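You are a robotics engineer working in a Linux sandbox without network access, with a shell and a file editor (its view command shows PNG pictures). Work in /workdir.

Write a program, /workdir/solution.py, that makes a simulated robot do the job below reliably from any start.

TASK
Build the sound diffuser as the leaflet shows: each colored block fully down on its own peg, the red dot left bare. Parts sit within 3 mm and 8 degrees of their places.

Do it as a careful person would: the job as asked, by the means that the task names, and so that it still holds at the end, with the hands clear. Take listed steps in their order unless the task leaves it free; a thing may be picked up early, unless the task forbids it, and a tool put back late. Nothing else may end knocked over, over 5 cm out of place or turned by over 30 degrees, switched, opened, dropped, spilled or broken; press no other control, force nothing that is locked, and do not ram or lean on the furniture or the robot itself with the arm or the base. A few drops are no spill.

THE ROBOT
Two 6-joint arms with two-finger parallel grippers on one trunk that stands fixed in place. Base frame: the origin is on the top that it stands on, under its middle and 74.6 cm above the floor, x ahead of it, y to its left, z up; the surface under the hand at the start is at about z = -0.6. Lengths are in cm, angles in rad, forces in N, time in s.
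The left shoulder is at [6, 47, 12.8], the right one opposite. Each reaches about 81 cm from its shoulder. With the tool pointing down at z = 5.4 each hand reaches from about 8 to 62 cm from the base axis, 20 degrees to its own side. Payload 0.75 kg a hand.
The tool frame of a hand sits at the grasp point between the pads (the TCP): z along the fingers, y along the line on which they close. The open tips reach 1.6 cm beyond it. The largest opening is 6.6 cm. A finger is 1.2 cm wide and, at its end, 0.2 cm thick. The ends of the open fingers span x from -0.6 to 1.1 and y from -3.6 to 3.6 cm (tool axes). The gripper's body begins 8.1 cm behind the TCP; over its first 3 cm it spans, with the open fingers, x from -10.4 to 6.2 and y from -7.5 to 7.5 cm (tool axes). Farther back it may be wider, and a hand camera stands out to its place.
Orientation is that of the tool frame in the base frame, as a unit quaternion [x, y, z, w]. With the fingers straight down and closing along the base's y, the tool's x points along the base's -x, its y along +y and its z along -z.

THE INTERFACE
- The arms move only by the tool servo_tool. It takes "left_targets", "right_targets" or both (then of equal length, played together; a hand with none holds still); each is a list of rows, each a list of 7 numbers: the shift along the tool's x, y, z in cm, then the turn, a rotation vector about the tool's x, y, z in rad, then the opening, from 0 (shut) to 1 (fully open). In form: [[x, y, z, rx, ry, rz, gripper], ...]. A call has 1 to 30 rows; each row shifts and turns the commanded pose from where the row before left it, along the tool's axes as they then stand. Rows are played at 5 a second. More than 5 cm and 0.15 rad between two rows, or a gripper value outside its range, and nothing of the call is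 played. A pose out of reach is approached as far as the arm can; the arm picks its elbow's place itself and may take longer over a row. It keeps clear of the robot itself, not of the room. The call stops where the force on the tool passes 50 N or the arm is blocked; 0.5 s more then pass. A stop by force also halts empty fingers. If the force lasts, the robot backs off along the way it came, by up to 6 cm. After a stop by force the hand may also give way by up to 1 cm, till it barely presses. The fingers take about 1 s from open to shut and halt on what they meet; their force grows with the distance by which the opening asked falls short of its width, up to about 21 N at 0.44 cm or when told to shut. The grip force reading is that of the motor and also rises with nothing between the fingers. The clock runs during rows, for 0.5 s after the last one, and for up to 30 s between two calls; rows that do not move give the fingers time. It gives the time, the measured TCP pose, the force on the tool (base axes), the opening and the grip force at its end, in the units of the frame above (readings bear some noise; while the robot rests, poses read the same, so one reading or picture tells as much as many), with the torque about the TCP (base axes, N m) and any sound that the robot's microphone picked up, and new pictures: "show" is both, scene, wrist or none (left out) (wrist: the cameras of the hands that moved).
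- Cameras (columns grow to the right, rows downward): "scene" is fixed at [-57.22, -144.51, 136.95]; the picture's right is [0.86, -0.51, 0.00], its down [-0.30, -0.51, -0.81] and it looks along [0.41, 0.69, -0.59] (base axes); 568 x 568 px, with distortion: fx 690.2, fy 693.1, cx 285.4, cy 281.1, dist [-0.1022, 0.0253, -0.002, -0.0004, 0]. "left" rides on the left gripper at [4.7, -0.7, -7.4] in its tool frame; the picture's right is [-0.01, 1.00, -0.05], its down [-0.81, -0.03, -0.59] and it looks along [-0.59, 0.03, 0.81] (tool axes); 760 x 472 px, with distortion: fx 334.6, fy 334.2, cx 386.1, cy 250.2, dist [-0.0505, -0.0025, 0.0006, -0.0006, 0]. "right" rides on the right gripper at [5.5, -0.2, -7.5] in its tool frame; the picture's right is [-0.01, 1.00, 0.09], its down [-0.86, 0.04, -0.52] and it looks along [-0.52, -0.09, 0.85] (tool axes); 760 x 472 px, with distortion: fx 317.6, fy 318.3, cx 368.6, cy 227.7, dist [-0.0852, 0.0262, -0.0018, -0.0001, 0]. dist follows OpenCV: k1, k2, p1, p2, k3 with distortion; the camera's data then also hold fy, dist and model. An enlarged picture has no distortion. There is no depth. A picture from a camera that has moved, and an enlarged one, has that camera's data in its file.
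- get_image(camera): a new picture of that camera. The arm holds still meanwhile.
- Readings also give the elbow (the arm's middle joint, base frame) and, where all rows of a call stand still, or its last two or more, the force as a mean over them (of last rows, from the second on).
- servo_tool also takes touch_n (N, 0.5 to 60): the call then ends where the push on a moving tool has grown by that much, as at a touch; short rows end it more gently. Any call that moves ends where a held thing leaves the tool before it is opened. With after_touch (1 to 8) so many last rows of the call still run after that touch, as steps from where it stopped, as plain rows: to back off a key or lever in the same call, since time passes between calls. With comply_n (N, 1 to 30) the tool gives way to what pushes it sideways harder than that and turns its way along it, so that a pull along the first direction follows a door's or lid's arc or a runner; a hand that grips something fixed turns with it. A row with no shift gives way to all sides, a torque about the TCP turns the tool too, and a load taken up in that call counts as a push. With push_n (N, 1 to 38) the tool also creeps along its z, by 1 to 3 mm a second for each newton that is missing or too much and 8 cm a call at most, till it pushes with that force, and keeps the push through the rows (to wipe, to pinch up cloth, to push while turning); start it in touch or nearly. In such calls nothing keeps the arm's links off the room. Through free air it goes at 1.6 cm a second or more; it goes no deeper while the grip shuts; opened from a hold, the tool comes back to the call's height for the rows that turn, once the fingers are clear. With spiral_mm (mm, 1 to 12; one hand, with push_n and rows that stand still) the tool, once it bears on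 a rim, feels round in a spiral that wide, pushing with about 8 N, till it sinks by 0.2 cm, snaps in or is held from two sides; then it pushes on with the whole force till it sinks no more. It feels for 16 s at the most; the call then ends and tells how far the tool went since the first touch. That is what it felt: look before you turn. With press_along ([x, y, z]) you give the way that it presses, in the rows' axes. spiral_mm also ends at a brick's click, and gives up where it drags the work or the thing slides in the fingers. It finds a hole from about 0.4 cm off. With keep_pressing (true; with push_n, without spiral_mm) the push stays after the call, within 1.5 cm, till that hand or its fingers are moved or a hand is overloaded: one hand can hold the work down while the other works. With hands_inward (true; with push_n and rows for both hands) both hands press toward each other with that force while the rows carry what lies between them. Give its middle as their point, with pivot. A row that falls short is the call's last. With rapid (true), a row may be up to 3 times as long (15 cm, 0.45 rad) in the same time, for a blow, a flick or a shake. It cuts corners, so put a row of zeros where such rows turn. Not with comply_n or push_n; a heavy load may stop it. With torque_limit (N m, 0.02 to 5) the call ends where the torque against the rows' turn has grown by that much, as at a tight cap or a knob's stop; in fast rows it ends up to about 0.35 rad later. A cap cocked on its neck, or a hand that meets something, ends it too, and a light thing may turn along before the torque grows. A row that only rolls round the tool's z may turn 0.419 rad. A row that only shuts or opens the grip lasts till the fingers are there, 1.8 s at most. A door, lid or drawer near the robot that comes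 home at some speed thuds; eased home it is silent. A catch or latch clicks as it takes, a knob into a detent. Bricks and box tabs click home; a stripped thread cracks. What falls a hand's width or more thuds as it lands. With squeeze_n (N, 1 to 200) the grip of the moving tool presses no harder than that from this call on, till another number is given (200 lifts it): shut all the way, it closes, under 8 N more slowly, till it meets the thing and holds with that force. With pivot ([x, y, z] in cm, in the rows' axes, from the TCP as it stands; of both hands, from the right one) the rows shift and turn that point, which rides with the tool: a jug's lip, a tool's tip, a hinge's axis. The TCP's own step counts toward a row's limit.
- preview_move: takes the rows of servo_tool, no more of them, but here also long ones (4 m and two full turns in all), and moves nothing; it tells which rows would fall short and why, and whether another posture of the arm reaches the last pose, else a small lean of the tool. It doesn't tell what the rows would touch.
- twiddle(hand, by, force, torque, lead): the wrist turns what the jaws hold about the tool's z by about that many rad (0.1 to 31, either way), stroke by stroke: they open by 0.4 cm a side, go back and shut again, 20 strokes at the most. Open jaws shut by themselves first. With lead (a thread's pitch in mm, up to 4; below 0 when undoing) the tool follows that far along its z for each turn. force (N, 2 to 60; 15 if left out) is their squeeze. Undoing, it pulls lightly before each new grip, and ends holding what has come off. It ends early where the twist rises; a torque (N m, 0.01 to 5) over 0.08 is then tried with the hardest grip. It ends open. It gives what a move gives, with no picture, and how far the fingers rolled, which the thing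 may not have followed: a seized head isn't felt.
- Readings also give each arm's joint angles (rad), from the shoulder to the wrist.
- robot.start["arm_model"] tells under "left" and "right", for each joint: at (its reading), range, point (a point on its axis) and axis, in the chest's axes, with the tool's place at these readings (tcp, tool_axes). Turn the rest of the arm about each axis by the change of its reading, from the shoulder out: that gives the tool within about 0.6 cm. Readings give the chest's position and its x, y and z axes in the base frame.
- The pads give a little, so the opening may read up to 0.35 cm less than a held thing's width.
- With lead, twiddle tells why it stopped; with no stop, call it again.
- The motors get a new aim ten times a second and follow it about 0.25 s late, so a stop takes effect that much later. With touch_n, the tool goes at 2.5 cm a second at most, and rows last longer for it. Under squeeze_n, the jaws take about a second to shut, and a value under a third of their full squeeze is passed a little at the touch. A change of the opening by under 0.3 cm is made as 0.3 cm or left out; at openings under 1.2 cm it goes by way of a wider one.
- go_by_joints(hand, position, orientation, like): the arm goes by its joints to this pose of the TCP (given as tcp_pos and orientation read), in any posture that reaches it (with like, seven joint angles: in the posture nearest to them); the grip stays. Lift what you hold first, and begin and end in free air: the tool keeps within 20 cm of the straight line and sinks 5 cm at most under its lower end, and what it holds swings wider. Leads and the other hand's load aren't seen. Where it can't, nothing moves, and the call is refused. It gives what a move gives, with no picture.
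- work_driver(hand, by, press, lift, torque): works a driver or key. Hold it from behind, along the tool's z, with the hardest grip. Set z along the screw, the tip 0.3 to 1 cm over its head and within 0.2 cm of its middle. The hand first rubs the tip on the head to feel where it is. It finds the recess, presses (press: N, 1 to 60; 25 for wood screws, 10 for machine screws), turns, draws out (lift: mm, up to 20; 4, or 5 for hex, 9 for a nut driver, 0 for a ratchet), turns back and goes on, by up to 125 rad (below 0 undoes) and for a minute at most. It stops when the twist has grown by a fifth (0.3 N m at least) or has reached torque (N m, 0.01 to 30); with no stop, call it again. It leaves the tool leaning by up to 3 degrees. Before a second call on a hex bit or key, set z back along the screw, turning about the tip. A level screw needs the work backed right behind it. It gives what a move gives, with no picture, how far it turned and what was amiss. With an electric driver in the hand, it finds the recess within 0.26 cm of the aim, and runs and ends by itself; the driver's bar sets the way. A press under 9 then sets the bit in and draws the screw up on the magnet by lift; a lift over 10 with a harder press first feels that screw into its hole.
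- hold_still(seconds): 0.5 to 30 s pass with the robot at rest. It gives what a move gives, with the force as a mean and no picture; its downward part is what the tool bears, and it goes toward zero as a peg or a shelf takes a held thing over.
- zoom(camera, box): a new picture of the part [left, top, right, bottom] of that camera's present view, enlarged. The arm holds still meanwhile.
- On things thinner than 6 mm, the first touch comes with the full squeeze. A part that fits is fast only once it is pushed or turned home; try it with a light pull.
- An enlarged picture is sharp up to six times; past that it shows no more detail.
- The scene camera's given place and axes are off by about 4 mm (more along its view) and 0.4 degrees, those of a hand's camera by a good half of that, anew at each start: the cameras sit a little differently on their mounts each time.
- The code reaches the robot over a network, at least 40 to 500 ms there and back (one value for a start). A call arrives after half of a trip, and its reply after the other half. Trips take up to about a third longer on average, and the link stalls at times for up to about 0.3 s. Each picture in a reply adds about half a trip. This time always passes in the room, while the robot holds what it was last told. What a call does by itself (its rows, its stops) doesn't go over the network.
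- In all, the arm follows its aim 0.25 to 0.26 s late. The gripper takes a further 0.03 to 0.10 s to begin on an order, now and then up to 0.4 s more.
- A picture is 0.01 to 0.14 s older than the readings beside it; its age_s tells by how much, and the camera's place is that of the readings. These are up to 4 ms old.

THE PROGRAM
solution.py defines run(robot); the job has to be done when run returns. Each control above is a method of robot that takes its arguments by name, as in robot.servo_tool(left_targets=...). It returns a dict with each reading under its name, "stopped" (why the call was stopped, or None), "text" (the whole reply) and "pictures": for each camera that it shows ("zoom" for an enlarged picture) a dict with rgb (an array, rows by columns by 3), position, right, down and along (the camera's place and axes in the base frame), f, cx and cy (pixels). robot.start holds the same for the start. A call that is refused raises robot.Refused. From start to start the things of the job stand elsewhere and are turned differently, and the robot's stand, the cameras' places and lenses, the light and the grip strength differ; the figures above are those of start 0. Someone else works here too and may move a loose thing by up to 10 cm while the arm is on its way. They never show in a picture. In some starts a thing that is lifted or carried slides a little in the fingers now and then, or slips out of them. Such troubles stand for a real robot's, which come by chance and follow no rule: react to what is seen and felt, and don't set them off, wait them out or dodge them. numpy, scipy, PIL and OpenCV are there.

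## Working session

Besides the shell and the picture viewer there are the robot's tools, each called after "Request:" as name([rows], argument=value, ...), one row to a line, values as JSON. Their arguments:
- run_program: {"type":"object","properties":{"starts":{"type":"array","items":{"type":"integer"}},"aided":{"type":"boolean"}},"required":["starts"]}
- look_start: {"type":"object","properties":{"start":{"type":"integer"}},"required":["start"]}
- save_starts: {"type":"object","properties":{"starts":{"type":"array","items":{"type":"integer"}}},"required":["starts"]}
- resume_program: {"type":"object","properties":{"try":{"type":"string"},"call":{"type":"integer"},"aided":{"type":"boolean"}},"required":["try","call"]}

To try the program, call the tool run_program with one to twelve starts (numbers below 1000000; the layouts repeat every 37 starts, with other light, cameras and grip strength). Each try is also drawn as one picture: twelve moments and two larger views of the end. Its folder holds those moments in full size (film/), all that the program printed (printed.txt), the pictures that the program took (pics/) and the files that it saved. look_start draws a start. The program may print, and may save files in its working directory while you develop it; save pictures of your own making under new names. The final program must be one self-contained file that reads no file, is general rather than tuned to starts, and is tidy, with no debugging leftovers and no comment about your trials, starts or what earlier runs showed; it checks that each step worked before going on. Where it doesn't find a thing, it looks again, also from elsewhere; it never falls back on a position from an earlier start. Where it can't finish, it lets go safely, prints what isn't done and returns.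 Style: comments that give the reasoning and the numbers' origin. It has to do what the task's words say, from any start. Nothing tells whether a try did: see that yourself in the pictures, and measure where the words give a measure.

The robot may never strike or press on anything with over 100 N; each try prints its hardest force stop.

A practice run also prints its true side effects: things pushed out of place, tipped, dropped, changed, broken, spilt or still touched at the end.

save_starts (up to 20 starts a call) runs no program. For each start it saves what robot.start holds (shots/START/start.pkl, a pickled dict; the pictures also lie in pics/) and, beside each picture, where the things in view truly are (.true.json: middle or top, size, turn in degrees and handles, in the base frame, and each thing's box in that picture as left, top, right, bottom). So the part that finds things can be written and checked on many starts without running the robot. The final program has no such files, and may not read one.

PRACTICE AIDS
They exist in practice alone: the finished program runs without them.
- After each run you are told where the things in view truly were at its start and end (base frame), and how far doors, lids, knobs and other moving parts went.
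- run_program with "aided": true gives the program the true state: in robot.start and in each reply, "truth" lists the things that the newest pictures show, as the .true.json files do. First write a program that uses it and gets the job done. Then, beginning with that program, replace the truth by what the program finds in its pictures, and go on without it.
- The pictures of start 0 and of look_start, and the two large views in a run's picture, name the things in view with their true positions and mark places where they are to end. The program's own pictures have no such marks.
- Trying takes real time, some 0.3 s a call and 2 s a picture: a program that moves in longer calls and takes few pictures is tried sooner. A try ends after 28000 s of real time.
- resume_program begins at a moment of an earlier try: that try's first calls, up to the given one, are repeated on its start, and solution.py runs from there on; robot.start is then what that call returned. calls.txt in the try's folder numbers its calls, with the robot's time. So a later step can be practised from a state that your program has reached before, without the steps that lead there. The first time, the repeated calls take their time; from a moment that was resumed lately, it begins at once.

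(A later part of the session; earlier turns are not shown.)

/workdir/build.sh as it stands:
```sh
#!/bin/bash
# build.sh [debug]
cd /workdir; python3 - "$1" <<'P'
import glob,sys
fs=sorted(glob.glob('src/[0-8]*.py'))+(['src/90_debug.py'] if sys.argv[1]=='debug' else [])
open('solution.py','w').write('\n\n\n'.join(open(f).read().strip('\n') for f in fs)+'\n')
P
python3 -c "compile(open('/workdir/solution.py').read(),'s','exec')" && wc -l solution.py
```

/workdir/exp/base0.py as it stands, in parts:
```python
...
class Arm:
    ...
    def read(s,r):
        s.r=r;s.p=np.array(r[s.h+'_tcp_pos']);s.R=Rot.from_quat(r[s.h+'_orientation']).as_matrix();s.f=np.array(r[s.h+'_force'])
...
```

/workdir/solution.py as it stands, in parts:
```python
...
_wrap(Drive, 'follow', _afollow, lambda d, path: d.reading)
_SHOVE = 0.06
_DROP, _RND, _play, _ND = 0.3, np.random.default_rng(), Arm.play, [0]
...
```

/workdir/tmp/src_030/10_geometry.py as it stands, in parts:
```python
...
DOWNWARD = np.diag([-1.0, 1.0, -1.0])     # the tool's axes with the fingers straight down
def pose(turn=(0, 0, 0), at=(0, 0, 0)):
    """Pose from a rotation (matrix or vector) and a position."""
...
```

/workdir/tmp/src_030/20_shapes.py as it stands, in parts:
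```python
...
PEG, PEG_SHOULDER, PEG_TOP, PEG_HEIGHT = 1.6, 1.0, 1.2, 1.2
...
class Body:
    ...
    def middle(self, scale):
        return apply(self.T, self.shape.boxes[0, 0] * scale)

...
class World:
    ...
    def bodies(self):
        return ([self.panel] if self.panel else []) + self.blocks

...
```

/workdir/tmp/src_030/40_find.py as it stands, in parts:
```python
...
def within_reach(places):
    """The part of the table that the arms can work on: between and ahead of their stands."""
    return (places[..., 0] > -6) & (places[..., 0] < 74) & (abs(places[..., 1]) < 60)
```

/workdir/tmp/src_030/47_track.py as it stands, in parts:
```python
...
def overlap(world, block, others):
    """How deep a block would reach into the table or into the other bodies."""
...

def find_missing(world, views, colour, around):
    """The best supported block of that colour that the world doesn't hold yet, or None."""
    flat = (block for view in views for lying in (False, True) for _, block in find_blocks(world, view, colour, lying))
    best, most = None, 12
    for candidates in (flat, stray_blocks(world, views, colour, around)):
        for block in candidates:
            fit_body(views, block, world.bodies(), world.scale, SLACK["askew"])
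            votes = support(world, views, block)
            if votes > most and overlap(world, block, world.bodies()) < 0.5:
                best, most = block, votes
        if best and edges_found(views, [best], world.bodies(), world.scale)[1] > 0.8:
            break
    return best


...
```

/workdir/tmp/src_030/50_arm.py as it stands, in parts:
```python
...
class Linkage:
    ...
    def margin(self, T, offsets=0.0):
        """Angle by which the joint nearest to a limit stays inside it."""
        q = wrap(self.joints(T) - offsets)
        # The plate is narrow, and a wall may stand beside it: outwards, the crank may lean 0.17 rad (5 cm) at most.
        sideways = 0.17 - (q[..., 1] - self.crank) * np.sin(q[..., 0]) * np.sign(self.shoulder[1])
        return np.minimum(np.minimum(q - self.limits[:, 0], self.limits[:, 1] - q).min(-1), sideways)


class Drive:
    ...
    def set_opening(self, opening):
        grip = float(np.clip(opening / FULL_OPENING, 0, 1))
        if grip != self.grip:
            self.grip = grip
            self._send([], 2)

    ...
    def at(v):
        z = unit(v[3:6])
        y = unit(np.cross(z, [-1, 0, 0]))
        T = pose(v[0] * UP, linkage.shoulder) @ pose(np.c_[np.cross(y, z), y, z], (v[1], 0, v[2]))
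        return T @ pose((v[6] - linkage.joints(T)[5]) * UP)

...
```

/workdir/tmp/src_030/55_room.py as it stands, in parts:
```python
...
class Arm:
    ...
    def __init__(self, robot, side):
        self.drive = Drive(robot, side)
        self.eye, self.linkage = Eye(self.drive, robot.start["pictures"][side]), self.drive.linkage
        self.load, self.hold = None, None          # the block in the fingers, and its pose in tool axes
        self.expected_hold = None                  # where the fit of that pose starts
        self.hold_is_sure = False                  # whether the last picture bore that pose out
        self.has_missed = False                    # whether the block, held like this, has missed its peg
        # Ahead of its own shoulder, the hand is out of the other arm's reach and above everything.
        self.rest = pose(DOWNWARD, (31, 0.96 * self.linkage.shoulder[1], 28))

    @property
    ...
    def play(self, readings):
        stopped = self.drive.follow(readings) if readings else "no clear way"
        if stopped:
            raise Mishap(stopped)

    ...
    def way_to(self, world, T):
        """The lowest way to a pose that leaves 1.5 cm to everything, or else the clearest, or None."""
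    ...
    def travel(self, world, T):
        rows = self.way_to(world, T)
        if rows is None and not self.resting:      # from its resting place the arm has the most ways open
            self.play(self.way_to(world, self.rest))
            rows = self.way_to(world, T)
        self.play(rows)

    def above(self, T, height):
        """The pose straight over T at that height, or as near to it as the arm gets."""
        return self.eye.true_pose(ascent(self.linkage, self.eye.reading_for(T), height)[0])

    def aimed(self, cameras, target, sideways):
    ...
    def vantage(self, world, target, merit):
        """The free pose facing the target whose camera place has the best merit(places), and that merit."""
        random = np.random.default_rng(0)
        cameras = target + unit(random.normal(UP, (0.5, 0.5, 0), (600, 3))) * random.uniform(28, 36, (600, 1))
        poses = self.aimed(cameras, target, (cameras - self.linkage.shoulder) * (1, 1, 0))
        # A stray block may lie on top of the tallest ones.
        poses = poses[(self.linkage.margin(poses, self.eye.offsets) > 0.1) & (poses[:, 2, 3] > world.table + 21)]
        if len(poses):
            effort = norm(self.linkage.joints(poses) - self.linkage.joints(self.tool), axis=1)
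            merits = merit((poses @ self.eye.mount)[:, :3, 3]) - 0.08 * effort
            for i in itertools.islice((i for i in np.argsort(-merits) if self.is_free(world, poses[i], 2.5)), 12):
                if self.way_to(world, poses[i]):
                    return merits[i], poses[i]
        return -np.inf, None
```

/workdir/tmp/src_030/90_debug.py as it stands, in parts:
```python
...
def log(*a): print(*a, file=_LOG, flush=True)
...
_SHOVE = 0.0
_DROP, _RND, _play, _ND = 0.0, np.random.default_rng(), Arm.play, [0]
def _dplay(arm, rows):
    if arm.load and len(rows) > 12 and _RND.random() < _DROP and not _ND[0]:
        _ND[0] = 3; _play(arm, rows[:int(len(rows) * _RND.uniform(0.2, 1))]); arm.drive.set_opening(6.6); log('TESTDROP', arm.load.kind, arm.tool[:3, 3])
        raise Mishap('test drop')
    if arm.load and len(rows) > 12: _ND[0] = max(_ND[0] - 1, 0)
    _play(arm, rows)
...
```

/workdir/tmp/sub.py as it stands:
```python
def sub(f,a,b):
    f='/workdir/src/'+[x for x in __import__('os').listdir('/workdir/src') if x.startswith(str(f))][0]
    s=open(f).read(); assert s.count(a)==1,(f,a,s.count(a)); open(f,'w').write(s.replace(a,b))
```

```bash
cd /workdir && cat > tmp/e31.py <<'E'
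exec(open('tmp/sub.py').read())
sub(47,'''            if votes > most and overlap(world, block, world.bodies()) < 0.5:
                best, most = block, votes''','''            if votes > most and could_lie_there(world, block):
                best, most = block, votes''')
sub(47,'''def find_missing(''','''def could_lie_there(world, block):
    """A block lies over the table and bears on it, on another block or on the pegs, without reaching into them."""
    return within_reach(block.middle(world.scale)) and -PEG_HEIGHT - 1 < overlap(world, block, world.bodies()) < 0.5


def find_missing(''')
sub(55,'''        rows = self.way_to(world, T)
        if rows is None and not self.resting:      # from its resting place the arm has the most ways open
            self.play(self.way_to(world, self.rest))
            rows = self.way_to(world, T)
        self.play(rows)
''','''        rows = self.way_to(world, T)
        # From its resting place the arm has the most ways open. Failing that, it goes back to where it came from.
        for stop in (self.rest, self.came_from):
            if rows is None and not self.resting and (detour := self.way_to(world, stop)):
                self.play(detour)
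                rows = self.way_to(world, T)
        start = self.tool
        self.play(rows)
        self.came_from = self.above(start, self.rest[2, 3])
''')
sub(55,'''        self.rest = pose(DOWNWARD, (31, 0.96 * self.linkage.shoulder[1], 28))
''','''        self.rest = self.came_from = pose(DOWNWARD, (31, 0.96 * self.linkage.shoulder[1], 28))
''')
sub(55,'''        # A stray block may lie on top of the tallest ones.
        poses = poses[(self.linkage.margin(poses, self.eye.offsets) > 0.1) & (poses[:, 2, 3] > world.table + 21)]
''','''        # A stray block may lie on top of the tallest ones, and the room behind the stands has not been looked at.
        safe = (poses[:, 2, 3] > world.table + 21) & (poses[:, 0, 3] > 2)
        poses = poses[safe & (self.linkage.margin(poses, self.eye.offsets) > 0.1)]
''')
sub(90,"arm.drive.set_opening(6.6); log(","arm.drive.set_opening(6.6); arm.drive.set_opening(0); log(")
E
python3 tmp/e31.py && cat src/60_plan.py && sed -n 1,110p src/20_shapes.py
```

```text
# ---------------------------------------------------------------- choosing grips

# One block carried by one arm: its pose in the tool's axes, where it starts and ends, and the peg there, if any.
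Move = namedtuple("Move", "cost arm block hold start goal cell")
NO_MOVE = Move(np.inf, *[None] * 6)
QUARTERS = np.array([pose(quarter * np.pi / 2 * UP) for quarter in range(4)])
DETOUR = 9.0                       # the cost at which setting a block down on the way is the better choice


def grip_at(height, lean, point=PADS):
    """A block's pose in tool axes when a point of the tool is that high on it and the tool leans by so many degrees."""
    return inverse(pose(DOWNWARD, height * UP) @ pose((0, np.radians(lean), 0)) @ pose(at=-point))


def holds(block, scale):
    """Ways to hold a block between two of its sides, as its poses in tool axes, and what each costs.

    The tool leans about the closing line. At 10 degrees the camera sees a side of the block and the pegs around.
    Near 30 degrees it is straight over the block and sees only its top; leaning the other way hides the pegs.
    """
    height, ways = HEIGHT[block.kind] * scale, []
    for lean in range(-40, 51, 10) if block.T[2, 2] > 0.95 else range(-175, 180, 15):
        cost = np.interp(lean, (-90, -40, 0, 10, 20, 30, 50, 90), (1, 4, 0.2, 0, 0.3, 1, 1.6, 1))
        # Neighbours on the panel are 2.3 cm lower at least, which leaves room for the shallower grip.
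        for depth in (1.5, 2.2) if abs(lean) < 60 else (height / 2, height - 1.8):
            ways.append((grip_at(height - depth, lean), cost + 0.3 * (depth < 2)))
        # A block that is hemmed in is taken by a corner, or across its edges: friction holds it even so.
        for z in (0.55, height / 2, height - 0.55) if block.hemmed_in else ():
            ways += [(grip_at(z, lean) @ shift(x=way * (BLOCK / 2 * scale - 0.55)), cost + 5) for way in (-1, 0, 1)]
            ways += [(grip_at(z, lean) @ pose(turn * UP), cost + 5 + 12 * abs(turn)) for turn in (-0.4, -0.2, 0.2, 0.4)]
    return tuple(np.array(part) for part in zip(*ways))


def station_costs(world, arm, T, grips, rise, ignore, narrower=0.0):
    """For each grip and quarter turn, the cost of having a block at T and `rise` above it; infinite if impossible."""
    tools = (T @ QUARTERS @ np.linalg.inv(grips)[:, None]).reshape(-1, 4, 4)
    margin = np.minimum(*(arm.linkage.margin(shift(z=z) @ tools, arm.eye.offsets) for z in (0, rise)))
    openings = np.repeat(np.maximum(opening_for(grips, world.scale) - narrower, 0), 4).round(1)
    costs = np.full(len(tools), np.inf)
    for opening in set(openings[margin > 0.05]):
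        fit = (margin > 0.05) & (openings == opening)
        known, clutter = clearances(world, arm.linkage, tools[fit], hand_points(opening), ignore)
        costs[fit] = (np.where(known > 0.1, 4 * np.maximum(1.2 - known, 0) ** 2, np.inf)
                      + clutter + 10 * np.maximum(0.25 - margin[fit], 0))
    # Poses like those at which something went wrong cost more, and after the third time they are left alone.
    failures = sum((np.exp(-np.square((tools - aim) * (2.5, 2.5, 2.5, 0.4)).sum((1, 2)))
                    for aim in world.setbacks if aim is not None), np.zeros(len(tools)))
    return (costs + np.where(failures < 2.2, 2 * failures ** 2, np.inf)).reshape(-1, 4)


def entry_height(world, cell):
    """How high over its seat a block has to come in to pass over the pegs and its neighbours."""
    neighbours = [HEIGHT[block.kind] for block in world.in_state("seated")
                  if abs(np.subtract(block.cell, cell)).max() == 1]
    return max(neighbours, default=PEG_HEIGHT) * world.scale + 0.8


def best_moves(world, arms, block, goals, ignore=()):
    """For each goal (pose, peg or None), the cheapest Move that takes the block there in one grip."""
    grips, grip_costs = holds(block, world.scale)
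    moves, ignore = [NO_MOVE] * len(goals), [block, *ignore]
    slopes = abs((block.T @ QUARTERS @ np.linalg.inv(grips)[:, None])[..., 2, 1])
    for arm in arms:
        taking = station_costs(world, arm, block.T, grips, 4.5, ignore, block.hemmed_in * FINGER_GAP / 2)
        taking += np.where(slopes < 0.75, 12 * slopes ** 2, np.inf)       # level jaws come down past it most easily
        taking += grip_costs[:, None]
        usable = np.isfinite(taking.min(1))
        for i, (goal, cell) in enumerate(goals if usable.any() else []):
            rise = entry_height(world, cell) + 1 if cell else 4.5
            putting = station_costs(world, arm, goal, grips[usable], rise, ignore)
            costs = taking[usable].min(1) + putting.min(1)
            if cell:
                costs[~is_square(grips[usable])] = np.inf
            k = costs.argmin()
            if costs[k] < moves[i].cost:
                moves[i] = Move(costs[k], arm, block, grips[usable][k], block.T @ QUARTERS[taking[usable][k].argmin()],
                                goal @ QUARTERS[putting[k].argmin()], cell)
    return moves


def free_places(world, block, count=8):
    """Places on the table with room for that block and the fingers, the nearest to both arms first."""
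    places = np.moveaxis(np.mgrid[10:52:2, -24:44:2, 0:1], 0, -1).reshape(-1, 3) + (world.table + 3) * UP
    room, chosen = world.room(places, world.others(block)), []
    for i in np.argsort(norm((places[:, :2] - (22, 0)) * (0.6, 1), axis=1) - 3 * np.minimum(room, 8)):
        if room[i] > 4.5 and all(norm(places[i] - other) > 5 for other, _ in chosen):
            chosen.append((places[i], room[i]))
    return [(place - 3 * UP, room) for place, room in chosen[:count]]


def resting_poses(world, block, least_upright):
    """Poses in which the block can be set down on the table: upright (1), lying (0) or upside down (-1)."""
    half, poses = block.box(world.scale)[1], []
    for place, room in free_places(world, block):
        attitudes = [(turn, tip, half[2]) for turn in (0, np.pi / 4) for tip in (0, np.pi)]
        if room > half[2] + 2:
            attitudes += [(turn, np.pi / 2, half[0]) for turn in np.arange(6) * np.pi / 3]
        poses += [pose(turn * UP, place + z * UP) @ pose((0, tip, 0)) @ shift(z=-half[2]) for turn, tip, z in attitudes]
    return [T for T in poses if T[2, 2] > least_upright - 0.5]


def detour(world, arms, block, seats):
    """A Move that sets the block down where, and how, it is nearer to getting onto one of the seats."""
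    options = []
    goals = [(goal, None) for goal in resting_poses(world, block, block.T[2, 2] - 0.3 * block.hemmed_in)]
    for move in best_moves(world, arms, block, goals):
        if move.arm:
            upright = [(shift(*move.goal[:2, 3], world.table), None)] if move.goal[2, 2] < 0.5 else []
            onward = min(then.cost + (0 if then.cell else 2.5 * DETOUR)
                         for then in best_moves(world, arms, Body(block.kind, move.goal), seats + upright, [block]))
            if move.goal[2, 2] > block.T[2, 2] + 0.4 or block.hemmed_in:       # that is progress in itself
                onward = min(onward, (3 - move.goal[2, 2]) * DETOUR)
            options.append(move._replace(cost=move.cost + onward))
    return min(options, key=lambda move: move.cost, default=NO_MOVE)


def make_way(world, arms, block):
    """A Move that takes the nearest loose neighbour away from a block that the hand can't get at."""
    def distance(point):
        return norm((point - block.middle(world.scale))[:2])

    others = [other for other in world.in_state("loose", "askew") if 0 < distance(other.middle(world.scale)) < 15]
    for other in sorted(others, key=lambda other: distance(other.middle(world.scale)) - other.middle(world.scale)[2]):
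        goals = [(pose(at=place), None) for place, _ in free_places(world, other, 16) if distance(place) > 16]
        move = min(best_moves(world, arms, other, goals), key=lambda move: move.cost, default=NO_MOVE)
        if move.arm:
            return move
    return NO_MOVE


def next_move(world, arms, blocks, cells):
    """What to do next to get these blocks of one colour onto those pegs."""
    seats = [(world.seat(cell), cell) for cell in cells]
    for stray in world.in_state("askew"):         # a block of a later colour that has fallen onto the panel
        in_the_way = box_distance(stray.middle(world.scale) * (1, 1, 0), *world.panel.box(world.scale)) < 2
        if in_the_way and stray not in blocks:
            move = detour(world, arms, stray, seats)
            if move.arm:
                return move
    table = [best_moves(world, arms, block, seats) for block in blocks]
    # Blocks and pegs are paired all at once, so that no block is left with a peg that its arm can't reach.
    pairings = ([row[i] for row, i in zip(table, order)] for order in itertools.permutations(range(len(cells))))
    moves = min(pairings, key=lambda moves: sum(min(move.cost, 2 * DETOUR) for move in moves))
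    # A block that lies askew may be in the others' way, so it goes first.
    for block, move in sorted(zip(blocks, moves), key=lambda pair: (pair[0].state != "askew", pair[1].cost)):
        if move.cost > DETOUR:
            other = detour(world, arms, block, seats)
            move = other if other.cost + 4 < move.cost else move
        if move.arm:
            return move
    move = min((make_way(world, arms, block) for block in blocks), key=lambda move: move.cost)
    if move.arm or all(block.hemmed_in for block in blocks):
        return move
    for block in blocks:
        block.hemmed_in = True
    return next_move(world, arms, blocks, cells)


def onward_move(world, arm, cells):
    """Where to take the block that an arm already holds: onto one of the pegs, or else back to the table."""
    well_held = is_square(arm.hold) and arm.hold_is_sure and not arm.has_missed
    seats = [(world.seat(cell), cell) for cell in cells if well_held]
    for goals in (seats, [(goal, None) for goal in resting_poses(world, arm.load, -1)]):
        moves = []
        for goal, cell in goals:
            rise = entry_height(world, cell) + 1 if cell else 4.5
            costs = station_costs(world, arm, goal, arm.hold[None], rise, [arm.load])[0] + DETOUR * (1 - goal[2, 2])
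            moves.append(Move(costs.min(), arm, arm.load, arm.hold, arm.load.T, goal @ QUARTERS[costs.argmin()], cell))
        move = min(moves, key=lambda move: move.cost, default=NO_MOVE)
        if move.cost < np.inf:
            return move
    return NO_MOVE


def has_slid(move):
    """Whether the block has shifted so far in the fingers that the rest of the move has to be planned anew."""
    return slid_by(move.hold, move.arm.hold, 0.7) or (move.cell is not None and not move.arm.hold_is_sure)


def pressing_point(block, scale):
    """Where to press a block, in its own axes: on its top, towards the high side if it leans, but over the peg.

    A leaning block turns about its low edge, so the force there is levered up by as much as 1.4 times.
    """
    return np.r_[np.clip(20 * block.T[2, :2], -PEG / 2, PEG / 2), HEIGHT[block.kind]] * scale


def pressing_pose(world, arms, block):
    """The arm, and the tool's pose, that put the shut finger tips on that point when the block is fully down."""
    leans, best = np.arange(-50, 51, 10), (np.inf, None, None)
    spot = world.seat(block.cell, block.T) @ pose(at=pressing_point(block, world.scale))
    # Shut, the tips reach a millimetre farther; leaning, they touch with a corner.
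    grips = np.array([grip_at(0, lean, PADS + (-0.5 * np.sign(lean), 0, 0.1)) for lean in leans])
    for arm in arms:
        costs = station_costs(world, arm, spot, grips, 4, [block], FULL_OPENING) + abs(leans[:, None] - 10) / 20
        k, quarter = np.unravel_index(costs.argmin(), costs.shape)
        if costs.min() < best[0]:
            best = costs.min(), arm, spot @ QUARTERS[quarter] @ inverse(grips[k])
    return best[1:]
# ---------------------------------------------------------------- the things

# The kit's proportions in cm, measured in enlarged pictures. Its overall size is found anew by the cameras.
HEIGHT = {"cream": 3.5, "orange": 6.0, "teal": 8.5, "brown": 11.0}   # in the order of the leaflet's steps
COUNT = {"cream": 4, "orange": 4, "teal": 4, "brown": 3}             # the leaflet's parts list
BLOCK, BLOCK_ROUNDING, HOLE = 4.0, 0.08, 1.75
PANEL, SLAB, PITCH, DOT = 19.8, 2.1, 4.3, 3.0
PEG, PEG_SHOULDER, PEG_TOP, PEG_HEIGHT = 1.6, 1.0, 1.2, 1.2
CELLS = list(itertools.product(range(4), repeat=2))
DOT_CELL = (3, 0)             # this defines the axes of both the panel and its chart
PEG_CELLS = [cell for cell in CELLS if cell != DOT_CELL]
CHART_SCALE, LEAFLET_LEAN = 0.555, np.pi / 3                          # of the drawing; from the table
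SHEET = np.array([(-64.0, -12.2, -30), (15.9, 45.3, 0.3)])           # sheet and prop, about the full-size drawing
CLUTTER_ORIGIN = np.array([0.0, -50.0, 1.0])                         # corner of the grid that maps other things
FULL_OPENING = 6.6
PADS = np.array([0.4, 0, 1.6])     # in tool axes: the fingers touch with their very tips
COLOURS = ["cream", "orange", "teal", "brown", "wood", "red", "pale", "tinted"]
CORNERS = np.array(list(itertools.product((-1, 1), repeat=3)))
SQUARE = np.array([(-1, -1, 0), (1, -1, 0), (1, 1, 0), (-1, 1, 0)]) / 2


def cell_place(cell, z=0.0):
    return np.array([(cell[0] - 1.5) * PITCH, (cell[1] - 1.5) * PITCH, z])


class Shape:
    """What a rigid thing looks like.

    edges: rows of (start, end, normal of one face, normal of the other face)
    spots: (point, normal, colour) on its faces
    boxes: (centre, half sizes) of its solid parts
    """

    def __init__(self, edges, spots=(), boxes=(), rounding=0.0):
        self.edges, self.spots, self.rounding = np.array(edges, float), list(spots), rounding
        self.boxes = np.array(boxes, float).reshape(-1, 2, 3)
        self.spot_places = np.array([spot[:2] for spot in spots], float).reshape(-1, 2, 3)
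        self.spot_colours = np.array([COLOURS.index(spot[2]) for spot in spots], int)
        self.lengths = norm(self.edges[:, 1] - self.edges[:, 0], axis=1)

    def sample(self, counts):
        """So many points on each edge, each with the edge's direction and its two face normals."""
        edges = np.repeat(self.edges, counts, axis=0)
        share = np.concatenate([(np.arange(n) + 0.75) / (n + 0.5) for n in counts])[:, None]
        run = edges[:, 1] - edges[:, 0]
        return edges[:, 0] + share * run, unit(run), edges[:, 2], edges[:, 3]


def facing(sight, first, second):
    """Which edges show along the lines of sight, and which of them lie on the outline.

    The blunt edge between a peg's top and its chamfer has too little contrast unless it is on the outline.
    """
    a, b = (sight * first).sum(-1) < 0, (sight * second).sum(-1) < 0
    faint = ((first * second).sum(-1) > 0.5) & (second[..., 2] > 0.99) & (first[..., 2] < 0.99)
    return np.where(faint, a ^ b, a | b), a ^ b


def square_prism(rings, centre=(0, 0, 0)):
    """Edges of a solid with a square section, given as (width, height) rings from the bottom up."""
    edges = []
    for quarter in range(4):
        out, side = pose(quarter * np.pi / 2 * UP)[:3, :2].T
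        ends = [[centre + (out + way * side) * width / 2 + z * UP for way in (-1, 1)] for width, z in rings]
        slopes = [(a[0] - b[0]) / 2 / (b[1] - a[1]) for a, b in zip(rings, rings[1:])]
        faces = [-UP] + [unit(out + slope * UP) for slope in slopes] + [UP]
        edges += [(*ring, faces[i], faces[i + 1]) for i, ring in enumerate(ends)]
        edges.append((ends[0][1], ends[1][1], out, side))
    return edges


def block_shape(colour):
    """A block, with its origin in the middle of the face that has the hole."""
    half = np.array([BLOCK, BLOCK, HEIGHT[colour]]) / 2
    spots = []
    for axis, way in itertools.product(range(3), (-1, 1)):
        normal, a, b = np.roll(np.eye(3), -axis, axis=0)
        spots += [((way * normal + u * a + v * b + UP) * half, way * normal, colour)
                  for u, v in itertools.product((-0.7, 0, 0.7), repeat=2) if u or v]
    return Shape(square_prism([(BLOCK, 0), (BLOCK, HEIGHT[colour])]), spots, [(half * UP, half)], BLOCK_ROUNDING)


def panel_shape():
    """The panel, with its origin on the table under its middle."""
    edges = square_prism([(PANEL, 0), (PANEL, SLAB)])
    boxes = [(SLAB / 2 * UP, (PANEL / 2, PANEL / 2, SLAB / 2))]
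    for cell in PEG_CELLS:
        edges += square_prism([(PEG, 0), (PEG, PEG_SHOULDER), (PEG_TOP, PEG_HEIGHT)], cell_place(cell, SLAB))
        boxes.append((cell_place(cell, SLAB + PEG_SHOULDER / 2), (PEG / 2, PEG / 2, PEG_SHOULDER / 2)))
    between = np.array([-9.1, -PITCH, 0, PITCH, 9.1])
    spots = [((x, y, SLAB), UP, "wood") for x, y in itertools.product(between, repeat=2)]
    spots += [(cell_place(DOT_CELL, SLAB) + 0.3 * DOT * np.array([np.cos(a), np.sin(a), 0]), UP, "red")
              for a in np.arange(8) * np.pi / 4]
    return Shape(edges, spots, boxes)


def chart_shape():
    """The leaflet's FROM ABOVE drawing, at the size of the panel that it shows."""
    squares = [(np.zeros(3), PANEL)] + [(cell_place(cell), BLOCK) for cell in CELLS]
    rim = np.linspace(SQUARE, np.roll(SQUARE, 1, axis=0), 6).reshape(-1, 3) * PANEL
    spots = [(0.93 * point, UP, "tinted") for point in rim] + [(1.1 * point, UP, "pale") for point in rim]
    return Shape([(centre + width * SQUARE[i - 1], centre + width * SQUARE[i], UP, UP)
                  for centre, width in squares for i in range(4)], spots)


def finger_outline(opening, way):
    """Corners of a finger's outline as its hand's camera sees it, in tool axes, from the near root to the far one."""
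    outline = np.array([(1.555, 1.368, -1.5), (0.897, 0.141, 1.6), (0.897, -0.046, 1.6),
                        (-0.081, -0.046, 1.6), (-1.939, 0.43, -4.0)])
    return (outline + (0, opening / 2, 0)) * (1, way, 1)
```

```bash
cd /workdir && cp -r src tmp/src_031 && ./build.sh debug && sed -i 's/^_DROP, _RND, _play, _ND = 0.0,/_DROP, _RND, _play, _ND = 0.25,/; s/^_SHOVE = 0.0/_SHOVE = 0.1/' solution.py && grep -n "^_DROP\|^_SHOVE" solution.py
```

```text
2462 solution.py
2426:_SHOVE = 0.1
2427:_DROP, _RND, _play, _ND = 0.25, np.random.default_rng(), Arm.play, [0]
```

Request:
run_program(starts=[1301,1308,1315,1322,1329,1336], aided=true)

```text
start 1301: the program ran to its end; ended at 1473 s after 816 calls; force stops 0; side effects: none; picture: runs/031_start1301/film.png
truly, at the start (base frame, cm): diffuser panel middle [33.2, 5.1, 0.8], turned -76.0 degrees; cream block middle [13.7, 4.3, 0.9], turned -172.0 degrees; cream block middle [6.4, -27.1, 0.9], turned 157.0 degrees; cream block middle [22.8, -12.5, 0.9], turned 62.0 degrees; cream block middle [0.6, 13.4, 0.9], turned 111.0 degrees; orange block middle [22.3, 17.9, 2.1], turned -81.0 degrees; orange block middle [19.8, -26.3, 2.1], turned 112.0 degrees; orange block middle [42.2, -8.1, 2.1], turned -85.0 degrees; orange block middle [31.1, 23.3, 2.1], turned -80.0 degrees; teal block middle [52.3, -25.9, 3.3], turned 161.0 degrees; teal block middle [33.8, -16.7, 3.3], turned -68.0 degrees; teal block middle [46.4, -16.7, 3.3], turned -75.0 degrees; teal block middle [15.4, 27.9, 3.3], turned 96.0 degrees; brown block middle [36.8, 25.2, 4.5], turned -89.0 degrees; brown block middle [32.3, 32.3, 4.5], turned -171.0 degrees; brown block middle [34.5, -10.0, 4.5], turned 76.0 degrees
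truly, at the end (base frame, cm): diffuser panel middle [33.2, 5.1, 0.8], turned -76.0 degrees; cream block middle [32.7, -1.5, 2.9], turned -76.0 degrees; cream block middle [38.7, 8.7, 2.9], turned -75.0 degrees; cream block middle [25.6, 9.7, 2.9], turned -77.0 degrees; cream block middle [35.7, 3.6, 2.9], turned -76.0 degrees; orange block middle [27.6, 1.5, 4.1], turned -76.0 degrees; orange block middle [33.6, 11.7, 4.1], turned -76.0 degrees; orange block middle [40.7, 0.6, 4.2], turned -75.0 degrees; orange block middle [30.6, 6.6, 4.1], turned -76.0 degrees; teal block middle [37.7, 12.7, 5.3], turned 14.0 degrees; teal block middle [36.7, -0.4, 5.4], turned -165.0 degrees; teal block middle [26.6, 5.6, 5.3], turned 14.0 degrees; teal block middle [31.7, 2.6, 5.3], turned 13.0 degrees; brown block middle [29.6, 10.7, 6.5], turned -166.0 degrees; brown block middle [34.7, 7.6, 6.5], turned -166.0 degrees; brown block middle [39.8, 4.6, 6.6], turned 104.0 degrees
Looking again: the cream block is not where it was
Looking again: the block has not stayed on its peg
Looking again: test drop
Looking again: test drop
Looking again: test drop
The diffuser is built.
views 223 real 1185 cpu 144

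start 1308: the program ran to its end; ended at 1383 s after 720 calls; force stops 0; side effects: none; picture: runs/031_start1308/film.png
truly, at the start (base frame, cm): diffuser panel middle [29.3, 13.7, 1.4], turned -88.0 degrees; cream block middle [12.8, 11.3, 1.5], turned -24.0 degrees; cream block middle [4.6, -10.2, 1.5], turned -174.0 degrees; cream block middle [9.8, -1.7, 1.5], turned 109.0 degrees; cream block middle [5.3, 33.4, 1.5], turned -171.0 degrees; orange block middle [15.2, 27.6, 2.7], turned -173.0 degrees; orange block middle [37.3, -2.8, 2.7], turned -75.0 degrees; orange block middle [27.7, -10.8, 2.7], turned -7.0 degrees; orange block middle [22.6, 41.1, 2.7], turned -7.0 degrees; teal block middle [40.9, -18.1, 3.9], turned 135.0 degrees; teal block middle [15.4, -10.8, 3.9], turned 105.0 degrees; teal block middle [40.2, -8.4, 3.9], turned -106.0 degrees; teal block middle [26.3, -2.6, 3.9], turned -121.0 degrees; brown block middle [42.8, 15.9, 5.0], turned 26.0 degrees; brown block middle [40.9, 32.6, 5.0], turned -103.0 degrees; brown block middle [33.2, 32.0, 5.0], turned -87.0 degrees
truly, at the end (base frame, cm): diffuser panel middle [29.1, 13.7, 1.4], turned -88.0 degrees; cream block middle [35.1, 16.0, 3.5], turned -88.0 degrees; cream block middle [27.3, 7.5, 3.5], turned -178.0 degrees; cream block middle [31.2, 11.8, 3.5], turned 2.0 degrees; cream block middle [22.8, 19.6, 3.5], turned -178.0 degrees; orange block middle [23.0, 11.5, 4.7], turned 92.0 degrees; orange block middle [35.5, 7.9, 4.7], turned -88.0 degrees; orange block middle [30.9, 19.9, 4.7], turned -178.0 degrees; orange block middle [27.0, 15.7, 4.7], turned -87.0 degrees; teal block middle [22.9, 15.6, 5.9], turned 2.0 degrees; teal block middle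 [27.1, 11.6, 5.9], turned -178.0 degrees; teal block middle [35.0, 20.1, 5.9], turned -87.0 degrees; teal block middle [31.4, 7.7, 5.9], turned -178.0 degrees; brown block middle [26.8, 19.8, 7.1], turned -88.0 degrees; brown block middle [31.1, 15.8, 7.0], turned 92.0 degrees; brown block middle [35.3, 11.8, 7.1], turned -178.0 degrees
Looking again: test drop
Looking again: the panel is not where it was
Looking again: test drop
Looking again: test drop
Looking again: test drop
Looking again: test drop
The diffuser is built.
views 212 real 1201 cpu 150

start 1315: the program ran to its end; ended at 2199 s after 1077 calls; force stops 0; side effects: none; picture: runs/031_start1315/film.png
truly, at the start (base frame, cm): diffuser panel middle [38.8, 8.2, 1.6], turned -87.0 degrees; cream block middle [12.0, 9.9, 1.7], turned 152.0 degrees; cream block middle [7.8, -7.4, 1.7], turned 103.0 degrees; cream block middle [29.0, -8.8, 1.7], turned -40.0 degrees; cream block middle [34.1, 37.7, 1.7], turned -78.0 degrees; orange block middle [27.6, 22.7, 3.0], turned -148.0 degrees; orange block middle [31.7, -19.5, 3.0], turned -108.0 degrees; orange block middle [34.5, -12.6, 3.0], turned -87.0 degrees; orange block middle [48.1, 32.5, 3.0], turned -103.0 degrees; teal block middle [37.5, 25.0, 4.2], turned -114.0 degrees; teal block middle [41.0, -22.3, 4.2], turned 18.0 degrees; teal block middle [42.9, -14.2, 4.2], turned 132.0 degrees; teal block middle [47.6, -19.8, 4.2], turned 168.0 degrees; brown block middle [47.7, 23.7, 5.5], turned 5.0 degrees; brown block middle [42.0, 30.1, 5.5], turned 91.0 degrees; brown block middle [46.8, -7.9, 5.5], turned -62.0 degrees
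truly, at the end (base frame, cm): diffuser panel middle [38.8, 8.2, 1.6], turned -87.0 degrees; cream block middle [41.1, 6.2, 3.8], turned 3.0 degrees; cream block middle [37.0, 1.7, 3.9], turned 94.0 degrees; cream block middle [45.1, 10.7, 3.8], turned -177.0 degrees; cream block middle [32.0, 14.2, 3.8], turned 4.0 degrees; orange block middle [36.5, 10.1, 5.2], turned 4.0 degrees; orange block middle [32.5, 5.7, 5.1], turned 93.0 degrees; orange block middle [40.5, 14.8, 5.1], turned 4.0 degrees; orange block middle [45.6, 2.2, 5.1], turned -176.0 degrees; teal block middle [44.8, 15.0, 6.3], turned -176.0 degrees; teal block middle [32.2, 10.0, 6.3], turned -86.0 degrees; teal block middle [36.8, 5.9, 6.3], turned -87.0 degrees; teal block middle [41.3, 1.9, 6.3], turned -87.0 degrees; brown block middle [40.8, 10.5, 7.6], turned -87.0 degrees; brown block middle [45.3, 6.5, 7.6], turned -87.0 degrees; brown block middle [36.3, 14.5, 7.6], turned -176.0 degrees
Looking again: test drop
Looking again: test drop
Looking again: the cream block is not where it was
Looking again: test drop
Looking again: test drop
Looking again: test drop
The diffuser is built.
views 254 real 1586 cpu 175

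start 1322: the program ran to its end; ended at 1193 s after 697 calls; force stops 0; side effects: block orange was dropped, not set down; picture: runs/031_start1322/film.png
truly, at the start (base frame, cm): diffuser panel middle [36.9, 16.7, 1.1], turned -105.0 degrees; cream block middle [11.4, 32.0, 1.2], turned 104.0 degrees; cream block middle [13.0, 3.0, 1.2], turned -71.0 degrees; cream block middle [19.6, 12.7, 1.2], turned -71.0 degrees; cream block middle [22.9, 37.7, 1.2], turned 16.0 degrees; orange block middle [33.6, 44.7, 2.4], turned 151.0 degrees; orange block middle [32.1, -3.7, 2.4], turned -52.0 degrees; orange block middle [47.0, 31.8, 2.4], turned -71.0 degrees; orange block middle [35.5, -14.7, 2.4], turned 48.0 degrees; teal block middle [39.1, 37.7, 3.6], turned -67.0 degrees; teal block middle [51.4, -14.4, 3.6], turned -133.0 degrees; teal block middle [44.2, -7.7, 3.6], turned -105.0 degrees; teal block middle [36.0, 2.1, 3.6], turned 173.0 degrees; brown block middle [21.8, 27.5, 4.8], turned -92.0 degrees; brown block middle [53.6, 42.0, 4.8], turned 164.0 degrees; brown block middle [45.4, 0.2, 4.8], turned -72.0 degrees
truly, at the end (base frame, cm): diffuser panel middle [36.9, 16.7, 1.1], turned -105.0 degrees; cream block middle [43.4, 17.1, 3.3], turned 75.0 degrees; cream block middle [32.5, 24.2, 3.2], turned 166.0 degrees; cream block middle [33.3, 11.2, 3.3], turned -15.0 degrees; cream block middle [38.4, 14.2, 3.2], turned -15.0 degrees; orange block middle [40.5, 22.2, 4.4], turned 76.0 degrees; orange block middle [35.4, 19.2, 4.4], turned -15.0 degrees; orange block middle [30.4, 16.2, 4.4], turned 75.0 degrees; orange block middle [41.3, 9.1, 4.4], turned 75.0 degrees; teal block middle [44.5, 21.1, 5.6], turned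 165.0 degrees; teal block middle [37.3, 10.1, 5.6], turned -104.0 degrees; teal block middle [31.4, 20.2, 5.7], turned 165.0 degrees; teal block middle [34.4, 15.2, 5.7], turned -105.0 degrees; brown block middle [39.4, 18.1, 6.9], turned -105.0 degrees; brown block middle [42.4, 13.1, 6.9], turned -104.0 degrees; brown block middle [36.5, 23.2, 6.8], turned 165.0 degrees
Looking again: test drop
Looking again: the cream block is not where it was
Looking again: test drop
Looking again: test drop
The diffuser is built.
views 184 real 995 cpu 103

start 1329: the program ran to its end; ended at 1259 s after 702 calls; force stops 0; side effects: none; picture: runs/031_start1329/film.png
truly, at the start (base frame, cm): diffuser panel middle [30.8, 12.5, 1.0], turned -94.0 degrees; cream block middle [15.9, 13.5, 1.1], turned -91.0 degrees; cream block middle [28.7, -21.4, 1.1], turned -51.0 degrees; cream block middle [14.8, -8.5, 1.1], turned -25.0 degrees; cream block middle [14.3, 30.3, 1.1], turned 96.0 degrees; orange block middle [27.7, 29.7, 2.3], turned 53.0 degrees; orange block middle [46.5, 3.9, 2.3], turned 81.0 degrees; orange block middle [23.4, -9.7, 2.3], turned -100.0 degrees; orange block middle [31.2, 36.9, 2.3], turned 151.0 degrees; teal block middle [37.4, -3.4, 3.5], turned -103.0 degrees; teal block middle [46.9, -7.8, 3.5], turned -54.0 degrees; teal block middle [40.0, -21.2, 3.5], turned -117.0 degrees; teal block middle [41.3, 32.8, 3.5], turned -94.0 degrees; brown block middle [44.6, -13.6, 4.6], turned -143.0 degrees; brown block middle [47.0, 26.0, 4.6], turned -128.0 degrees; brown block middle [47.4, 15.4, 4.6], turned -46.0 degrees
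truly, at the end (base frame, cm): diffuser panel middle [30.8, 12.5, 1.0], turned -94.0 degrees; cream block middle [25.2, 18.9, 3.1], turned -4.0 degrees; cream block middle [28.4, 6.6, 3.1], turned 87.0 degrees; cream block middle [32.7, 10.4, 3.1], turned -3.0 degrees; cream block middle [36.9, 14.1, 3.1], turned -93.0 degrees; orange block middle [28.9, 14.6, 4.2], turned -3.0 degrees; orange block middle [36.4, 6.2, 4.3], turned -4.0 degrees; orange block middle [33.2, 18.4, 4.2], turned 87.0 degrees; orange block middle [24.7, 10.9, 4.2], turned 86.0 degrees; teal block middle [37.1, 18.2, 5.4], turned -94.0 degrees; teal block middle [32.4, 6.4, 5.4], turned -93.0 degrees; teal block middle [28.7, 10.6, 5.4], turned 176.0 degrees; teal block middle [24.9, 14.9, 5.4], turned 177.0 degrees; brown block middle [32.9, 14.3, 6.6], turned 177.0 degrees; brown block middle [29.2, 18.6, 6.6], turned 87.0 degrees; brown block middle [36.7, 10.1, 6.6], turned -94.0 degrees
Looking again: test drop
Looking again: test drop
Looking again: the panel is not where it was
Looking again: test drop
Looking again: test drop
The diffuser is built.
views 212 real 1077 cpu 154

start 1336: the program ran to its end; ended at 1466 s after 705 calls; force stops 0; side effects: block teal was dropped, not set down; picture: runs/031_start1336/film.png
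truly, at the start (base frame, cm): diffuser panel middle [36.0, 7.6, 0.9], turned -80.0 degrees; cream block middle [13.7, 10.7, 1.0], turned -139.0 degrees; cream block middle [30.9, -21.1, 1.0], turned 170.0 degrees; cream block middle [23.5, -7.7, 1.0], turned -61.0 degrees; cream block middle [16.8, 26.2, 1.0], turned -8.0 degrees; orange block middle [43.1, 31.6, 2.2], turned -37.0 degrees; orange block middle [36.8, -24.4, 2.2], turned 79.0 degrees; orange block middle [32.7, -10.9, 2.2], turned -84.0 degrees; orange block middle [17.8, 33.1, 2.2], turned 153.0 degrees; teal block middle [41.1, -9.1, 3.5], turned -122.0 degrees; teal block middle [38.4, -16.9, 3.5], turned -84.0 degrees; teal block middle [27.7, 23.1, 3.5], turned -87.0 degrees; teal block middle [36.5, 31.6, 3.5], turned -108.0 degrees; brown block middle [36.9, 22.2, 4.7], turned -94.0 degrees; brown block middle [56.7, -22.9, 4.7], turned 14.0 degrees; brown block middle [45.9, -20.2, 4.7], turned -132.0 degrees
truly, at the end (base frame, cm): diffuser panel middle [35.7, 7.6, 0.9], turned -79.0 degrees; cream block middle [38.2, 5.9, 3.1], turned 11.0 degrees; cream block middle [28.1, 12.6, 3.1], turned -79.0 degrees; cream block middle [34.9, 0.8, 3.1], turned -169.0 degrees; cream block middle [41.6, 11.0, 3.1], turned 11.0 degrees; orange block middle [33.1, 9.3, 4.3], turned -79.0 degrees; orange block middle [29.8, 4.2, 4.3], turned -169.0 degrees; orange block middle [36.5, 14.3, 4.4], turned 12.0 degrees; orange block middle [43.3, 2.5, 4.3], turned -78.0 degrees; teal block middle [29.0, 8.4, 5.6], turned -79.0 degrees; teal block middle [39.1, 1.7, 5.6], turned 11.0 degrees; teal block middle [34.0, 5.0, 5.6], turned 102.0 degrees; teal block middle [40.8, 15.2, 5.6], turned -169.0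 degrees; brown block middle [37.4, 10.1, 6.8], turned -79.0 degrees; brown block middle [42.4, 6.7, 6.8], turned -78.0 degrees; brown block middle [32.3, 13.5, 6.8], turned 12.0 degrees
Looking again: test drop
Looking again: test drop
Looking again: test drop
The diffuser is built.
views 195 real 1134 cpu 97
```

```bash
cd /workdir && python3 tmp/chk.py runs/031_*; for s in 1322 1336; do echo == $s; grep -v '^v[0-9]' runs/031_start$s/trace.txt | grep -A9 'TESTDROP' | grep -v '^WORLD\|!! insert\|^STOCK' | cut -c1-170; done; echo == 1301; grep -B12 -A8 'not stayed' runs/031_start1301/trace.txt | cut -c1-200 | head -40
```

```text
031_start1301 15 CBOTTOBCOTCB.CTO OK worst 0.12 orange[3 3] maxz 0.05 tilt [1, 1, 2] top3 [0.1  0.1  0.12]
031_start1308 15 CBOTTOBCOTCB.CTO OK worst 0.11 brown[2 3] maxz 0.05 tilt [1, 1, 1] top3 [0.1  0.1  0.11]
031_start1315 15 CBOTTOBCOTCB.CTO OK worst 0.19 orange[1 1] maxz 0.15 tilt [0, 1, 2] top3 [0.1  0.13 0.19]
031_start1322 15 CBOTTOBCOTCB.CTO OK worst 0.12 teal[1 0] maxz 0.08 tilt [0, 1, 1] top3 [0.1  0.11 0.12]
031_start1329 15 CBOTTOBCOTCB.CTO OK worst 0.13 orange[3 3] maxz 0.08 tilt [1, 1, 1] top3 [0.09 0.11 0.13]
031_start1336 15 CBOTTOBCOTCB.CTO OK worst 0.13 brown[2 3] maxz 0.03 tilt [0, 1, 1] top3 [0.09 0.1  0.13]
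== 1322
TESTDROP cream [27.28 11.35  7.78]
  found cream [27.7 11.7  3.1] axis [ 0. -0.  1.] known True edges 68/0.99 [20, 21, 22]
MOVE left cream askew [27.7 11.7  1.4] -> (3, 1) [33.2 11.2  1.4] lean 0 cost 1.2 w 6.60
  push 0.74/5/18 0.69/10/19 0.56/14/20 0.53/16/26 0.47/19/29 0.33/21/30 0.14/22/29 0.02/24/37 drift 0.05 0.4 False 
  onpeg True [-0.02 0.04 0.04 0.46 0.08 0.01]
MOVE left cream loose [12.9  3.1 -0.6] -> (0, 0) [32.3 24.2  1.4] lean 10 cost 1.1 w 5.14
--
TESTDROP cream [16.56 12.24  7.54]
  !! set_down test drop
  found cream [15.   9.9  1.1] axis [-0.01 -0.    1.  ] known True edges 79/0.78 [62, 63, 64]
MOVE left cream loose [15.   9.9 -0.6] -> (1, 3) [43.2 17.1  1.4] lean -10 cost 4.6 w 6.60
  push 0.74/5/13 0.65/10/17 0.51/14/20 0.32/15/21 0.27/18/24 0.11/20/25 0.00/22/27 -0.01/25/31 drift 0.05 0.5 True 
  onpeg True [-0. 0.02 0.04 -0.24 -0.77 -0.37]
MOVE left orange loose [31.8 -3.6 -0.6] -> (1, 1) [35.3 19.2  1.4] lean 0 cost 0.2 w 5.14
  push 0.82/6/11 0.83/11/18 0.48/13/20 0.37/15/23 0.28/17/22 0.14/19/25 0.01/20/25 -0.01/23/34 drift 0.05 0.5 True 
--
TESTDROP orange [40.13  9.72 25.35]
  found orange [41.2  9.7  4.7] axis [0.01 0.23 0.97] known True edges 94/0.98 [103, 104, 105]
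PRESS orange (3, 3)
  push 0.70/3/7 0.66/8/16 0.65/13/18 0.61/16/21 0.58/19/26 0.19/20/24 0.13/22/26 0.04/25/32 0.04/28/36 drift 1.05 1.0 True 
  onpeg True [ 0.03 -0.01 -0.02 -0.02 -0.29 0.04]
MOVE left teal loose [38.9 37.8 -0.6] -> (0, 3) [44.3 21.1  1.4] lean 20 cost 0.4 w 6.60
== 1336
TESTDROP cream [28.   15.88 13.73]
  found teal [27.2 25.1  3.4] axis [-0. -0.  1.] known True edges 125/0.97 [46, 47, 48]
  found cream [22.5 18.6  0.9] axis [-0.   -0.03  1.  ] known True edges 87/0.92 [46, 47, 48]
MOVE left cream loose [22.5 18.6 -0.9] -> (1, 3) [41.6 11.   1.2] lean 20 cost 6.8 w 6.54
  push 0.49/3/7 0.03/5/9 0.02/10/14 drift 0.12 0.5 True 
  onpeg True [ 0.02 -0.11 0.04 -2.32 -0.7 0.03]
--
TESTDROP orange [18.71 32.07 16.59]
  found teal [28.9 23.8  3.4] axis [ 0. -0.  1.] known True edges 98/0.95 [80, 81, 82]
  found orange [21.3 30.6  1.1] axis [-0.5  -0.87 -0.01] known True edges 97/0.99 [80, 81, 82]
MOVE left orange askew [22.8 33.2  1.2] -> (3, 3) [43.2  2.6  1.2] lean 35 cost 3.6 w 6.60
  push 0.50/4/5 0.05/7/7 0.04/12/15 drift 0.11 0.5 True 
  onpeg True [ 0.01 -0. 0.07 0.02 0.41 0.23]
--
TESTDROP teal [39.39 15.07 20.52]
  found teal [40.2 15.6  6. ] axis [-0.09  0.09  0.99] known True edges 116/0.97 [112, 113, 114]
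PRESS teal (0, 3)
  push 0.65/3/7 0.45/6/10 0.40/11/16 0.32/15/20 0.19/17/19 0.07/19/21 0.05/22/26 0.03/25/28 0.03/28/32 drift 0.34 0.7 True 
  onpeg True [ 0.04 0.03 -0.03 -0.05 -0.33 0.02]
MOVE left teal loose [28.9 23.8 -0.9] -> (2, 1) [33.8  5.1  1.2] lean 10 cost 1.0 w 6.60
== 1301
MOVE left cream loose [15.4 -8.3 -1. ] -> (0, 0) [25.7 10.1  1.1] lean 0 cost 0.8 w 6.60
v22 t164 agr 137/0.96 p 0/0.00/nan c 50/0.98/1.00 d[ 0.02 0.1 -0.25]
v23 t169 agr 111/0.96 p 0/0.00/nan c 77/0.99/1.00 d[ 0.02 -0.01 0.01]
v24 t177 agr 35/0.94 p 0/0.00/nan c 0/0.00/nan d[-0.01 -0.02 -0. ] dh[-0.05 -0.08 -0.01 0.21 -0.45 -0.57]
TESTSHOVE [-4.26 -1.88  0.   -0.    0.   -1.73]
v25 t181 agr 458/0.79 p 292/0.72/0.50 c 0/0.00/nan d[-0. -0.05 0.04] dh[ 0. 0.01 0. -0.25 0.26 0.02] off[ 0.06 -0.54 3. 0.04 -0.04 -1.56]
v26 t183 agr 434/0.74 p 290/0.67/0.47 c 0/0.00/nan d[-0. 0.05 0.02] dh[ 0. -0. 0. 0.08 0.09 -0.01] off[-0.11 0.05 1.72 0.28 0.03 0.04]
v27 t186 agr 430/0.70 p 300/0.65/0.52 c 0/0.00/nan d[0.01 0.02 0.01] dh[-0. -0. 0. 0.01 0.04 0.05] off[ 0.04 -0.04 0.89 0.17 0.01 0.06]
  push 0.34/1/5 0.02/3/8 0.01/8/16 -0.06/12/24 -0.07/15/28 drift 0.26 1.0 True 
v28 t195 agr 549/0.73 p 359/0.65/0.50 c 78/0.04/1.00 d[ 0.02 0.01 -0.01]
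v29 t198 agr 468/0.73 p 262/0.54/0.46 c 58/0.03/1.00 d[-0.01 -0.01 0.03]
  onpeg False [ 0.37 0.18 -0.39 -0.63 -27.56 1.59]
  !! insert the block has not stayed on its peg
  !! insert the block has not stayed on its peg
STOCK [25.75 10.13  1.06]
v30 t204 agr 554/0.81 p 265/0.69/0.61 o 14/1.00/nan d[-0. -0.03 0.09]
v31 t210 agr 385/0.71 p 207/0.48/0.59 c 8/1.00/nan d[-0.01 0.01 0.01]
v32 t218 agr 427/0.74 p 193/0.59/0.80 b 41/0.98/1.00 d[ 0.1 -0.03 0.04]
  found cream [17.1  8.5  1. ] axis [-0.93 -0.36 -0.  ] known True edges 90/0.92 [30, 31, 32]
WORLD s 0.971 pl[33.4  5.6  0. ] cl[13.8  4.6  0.7] cl[  6.7 -26.8   0.7] cl[ 0.7 13.7  0.7] ol[42.4 -7.6  1.9] ol[31.2 23.8  1.9] ol[22.4 18.3  1.9] ol[ 20.1 -26.    1.9] tl[ 46.7 -16.2   3.1] tl[ 52
MOVE left cream askew [18.7  9.1  1. ] -> None [17.2 -4.5  1. ] lean -115 cost 4.4 w 6.57
v33 t247 agr 113/0.91 p 0/0.00/nan c 29/1.00/1.00 d[-0. -0.01 -0.06]
```

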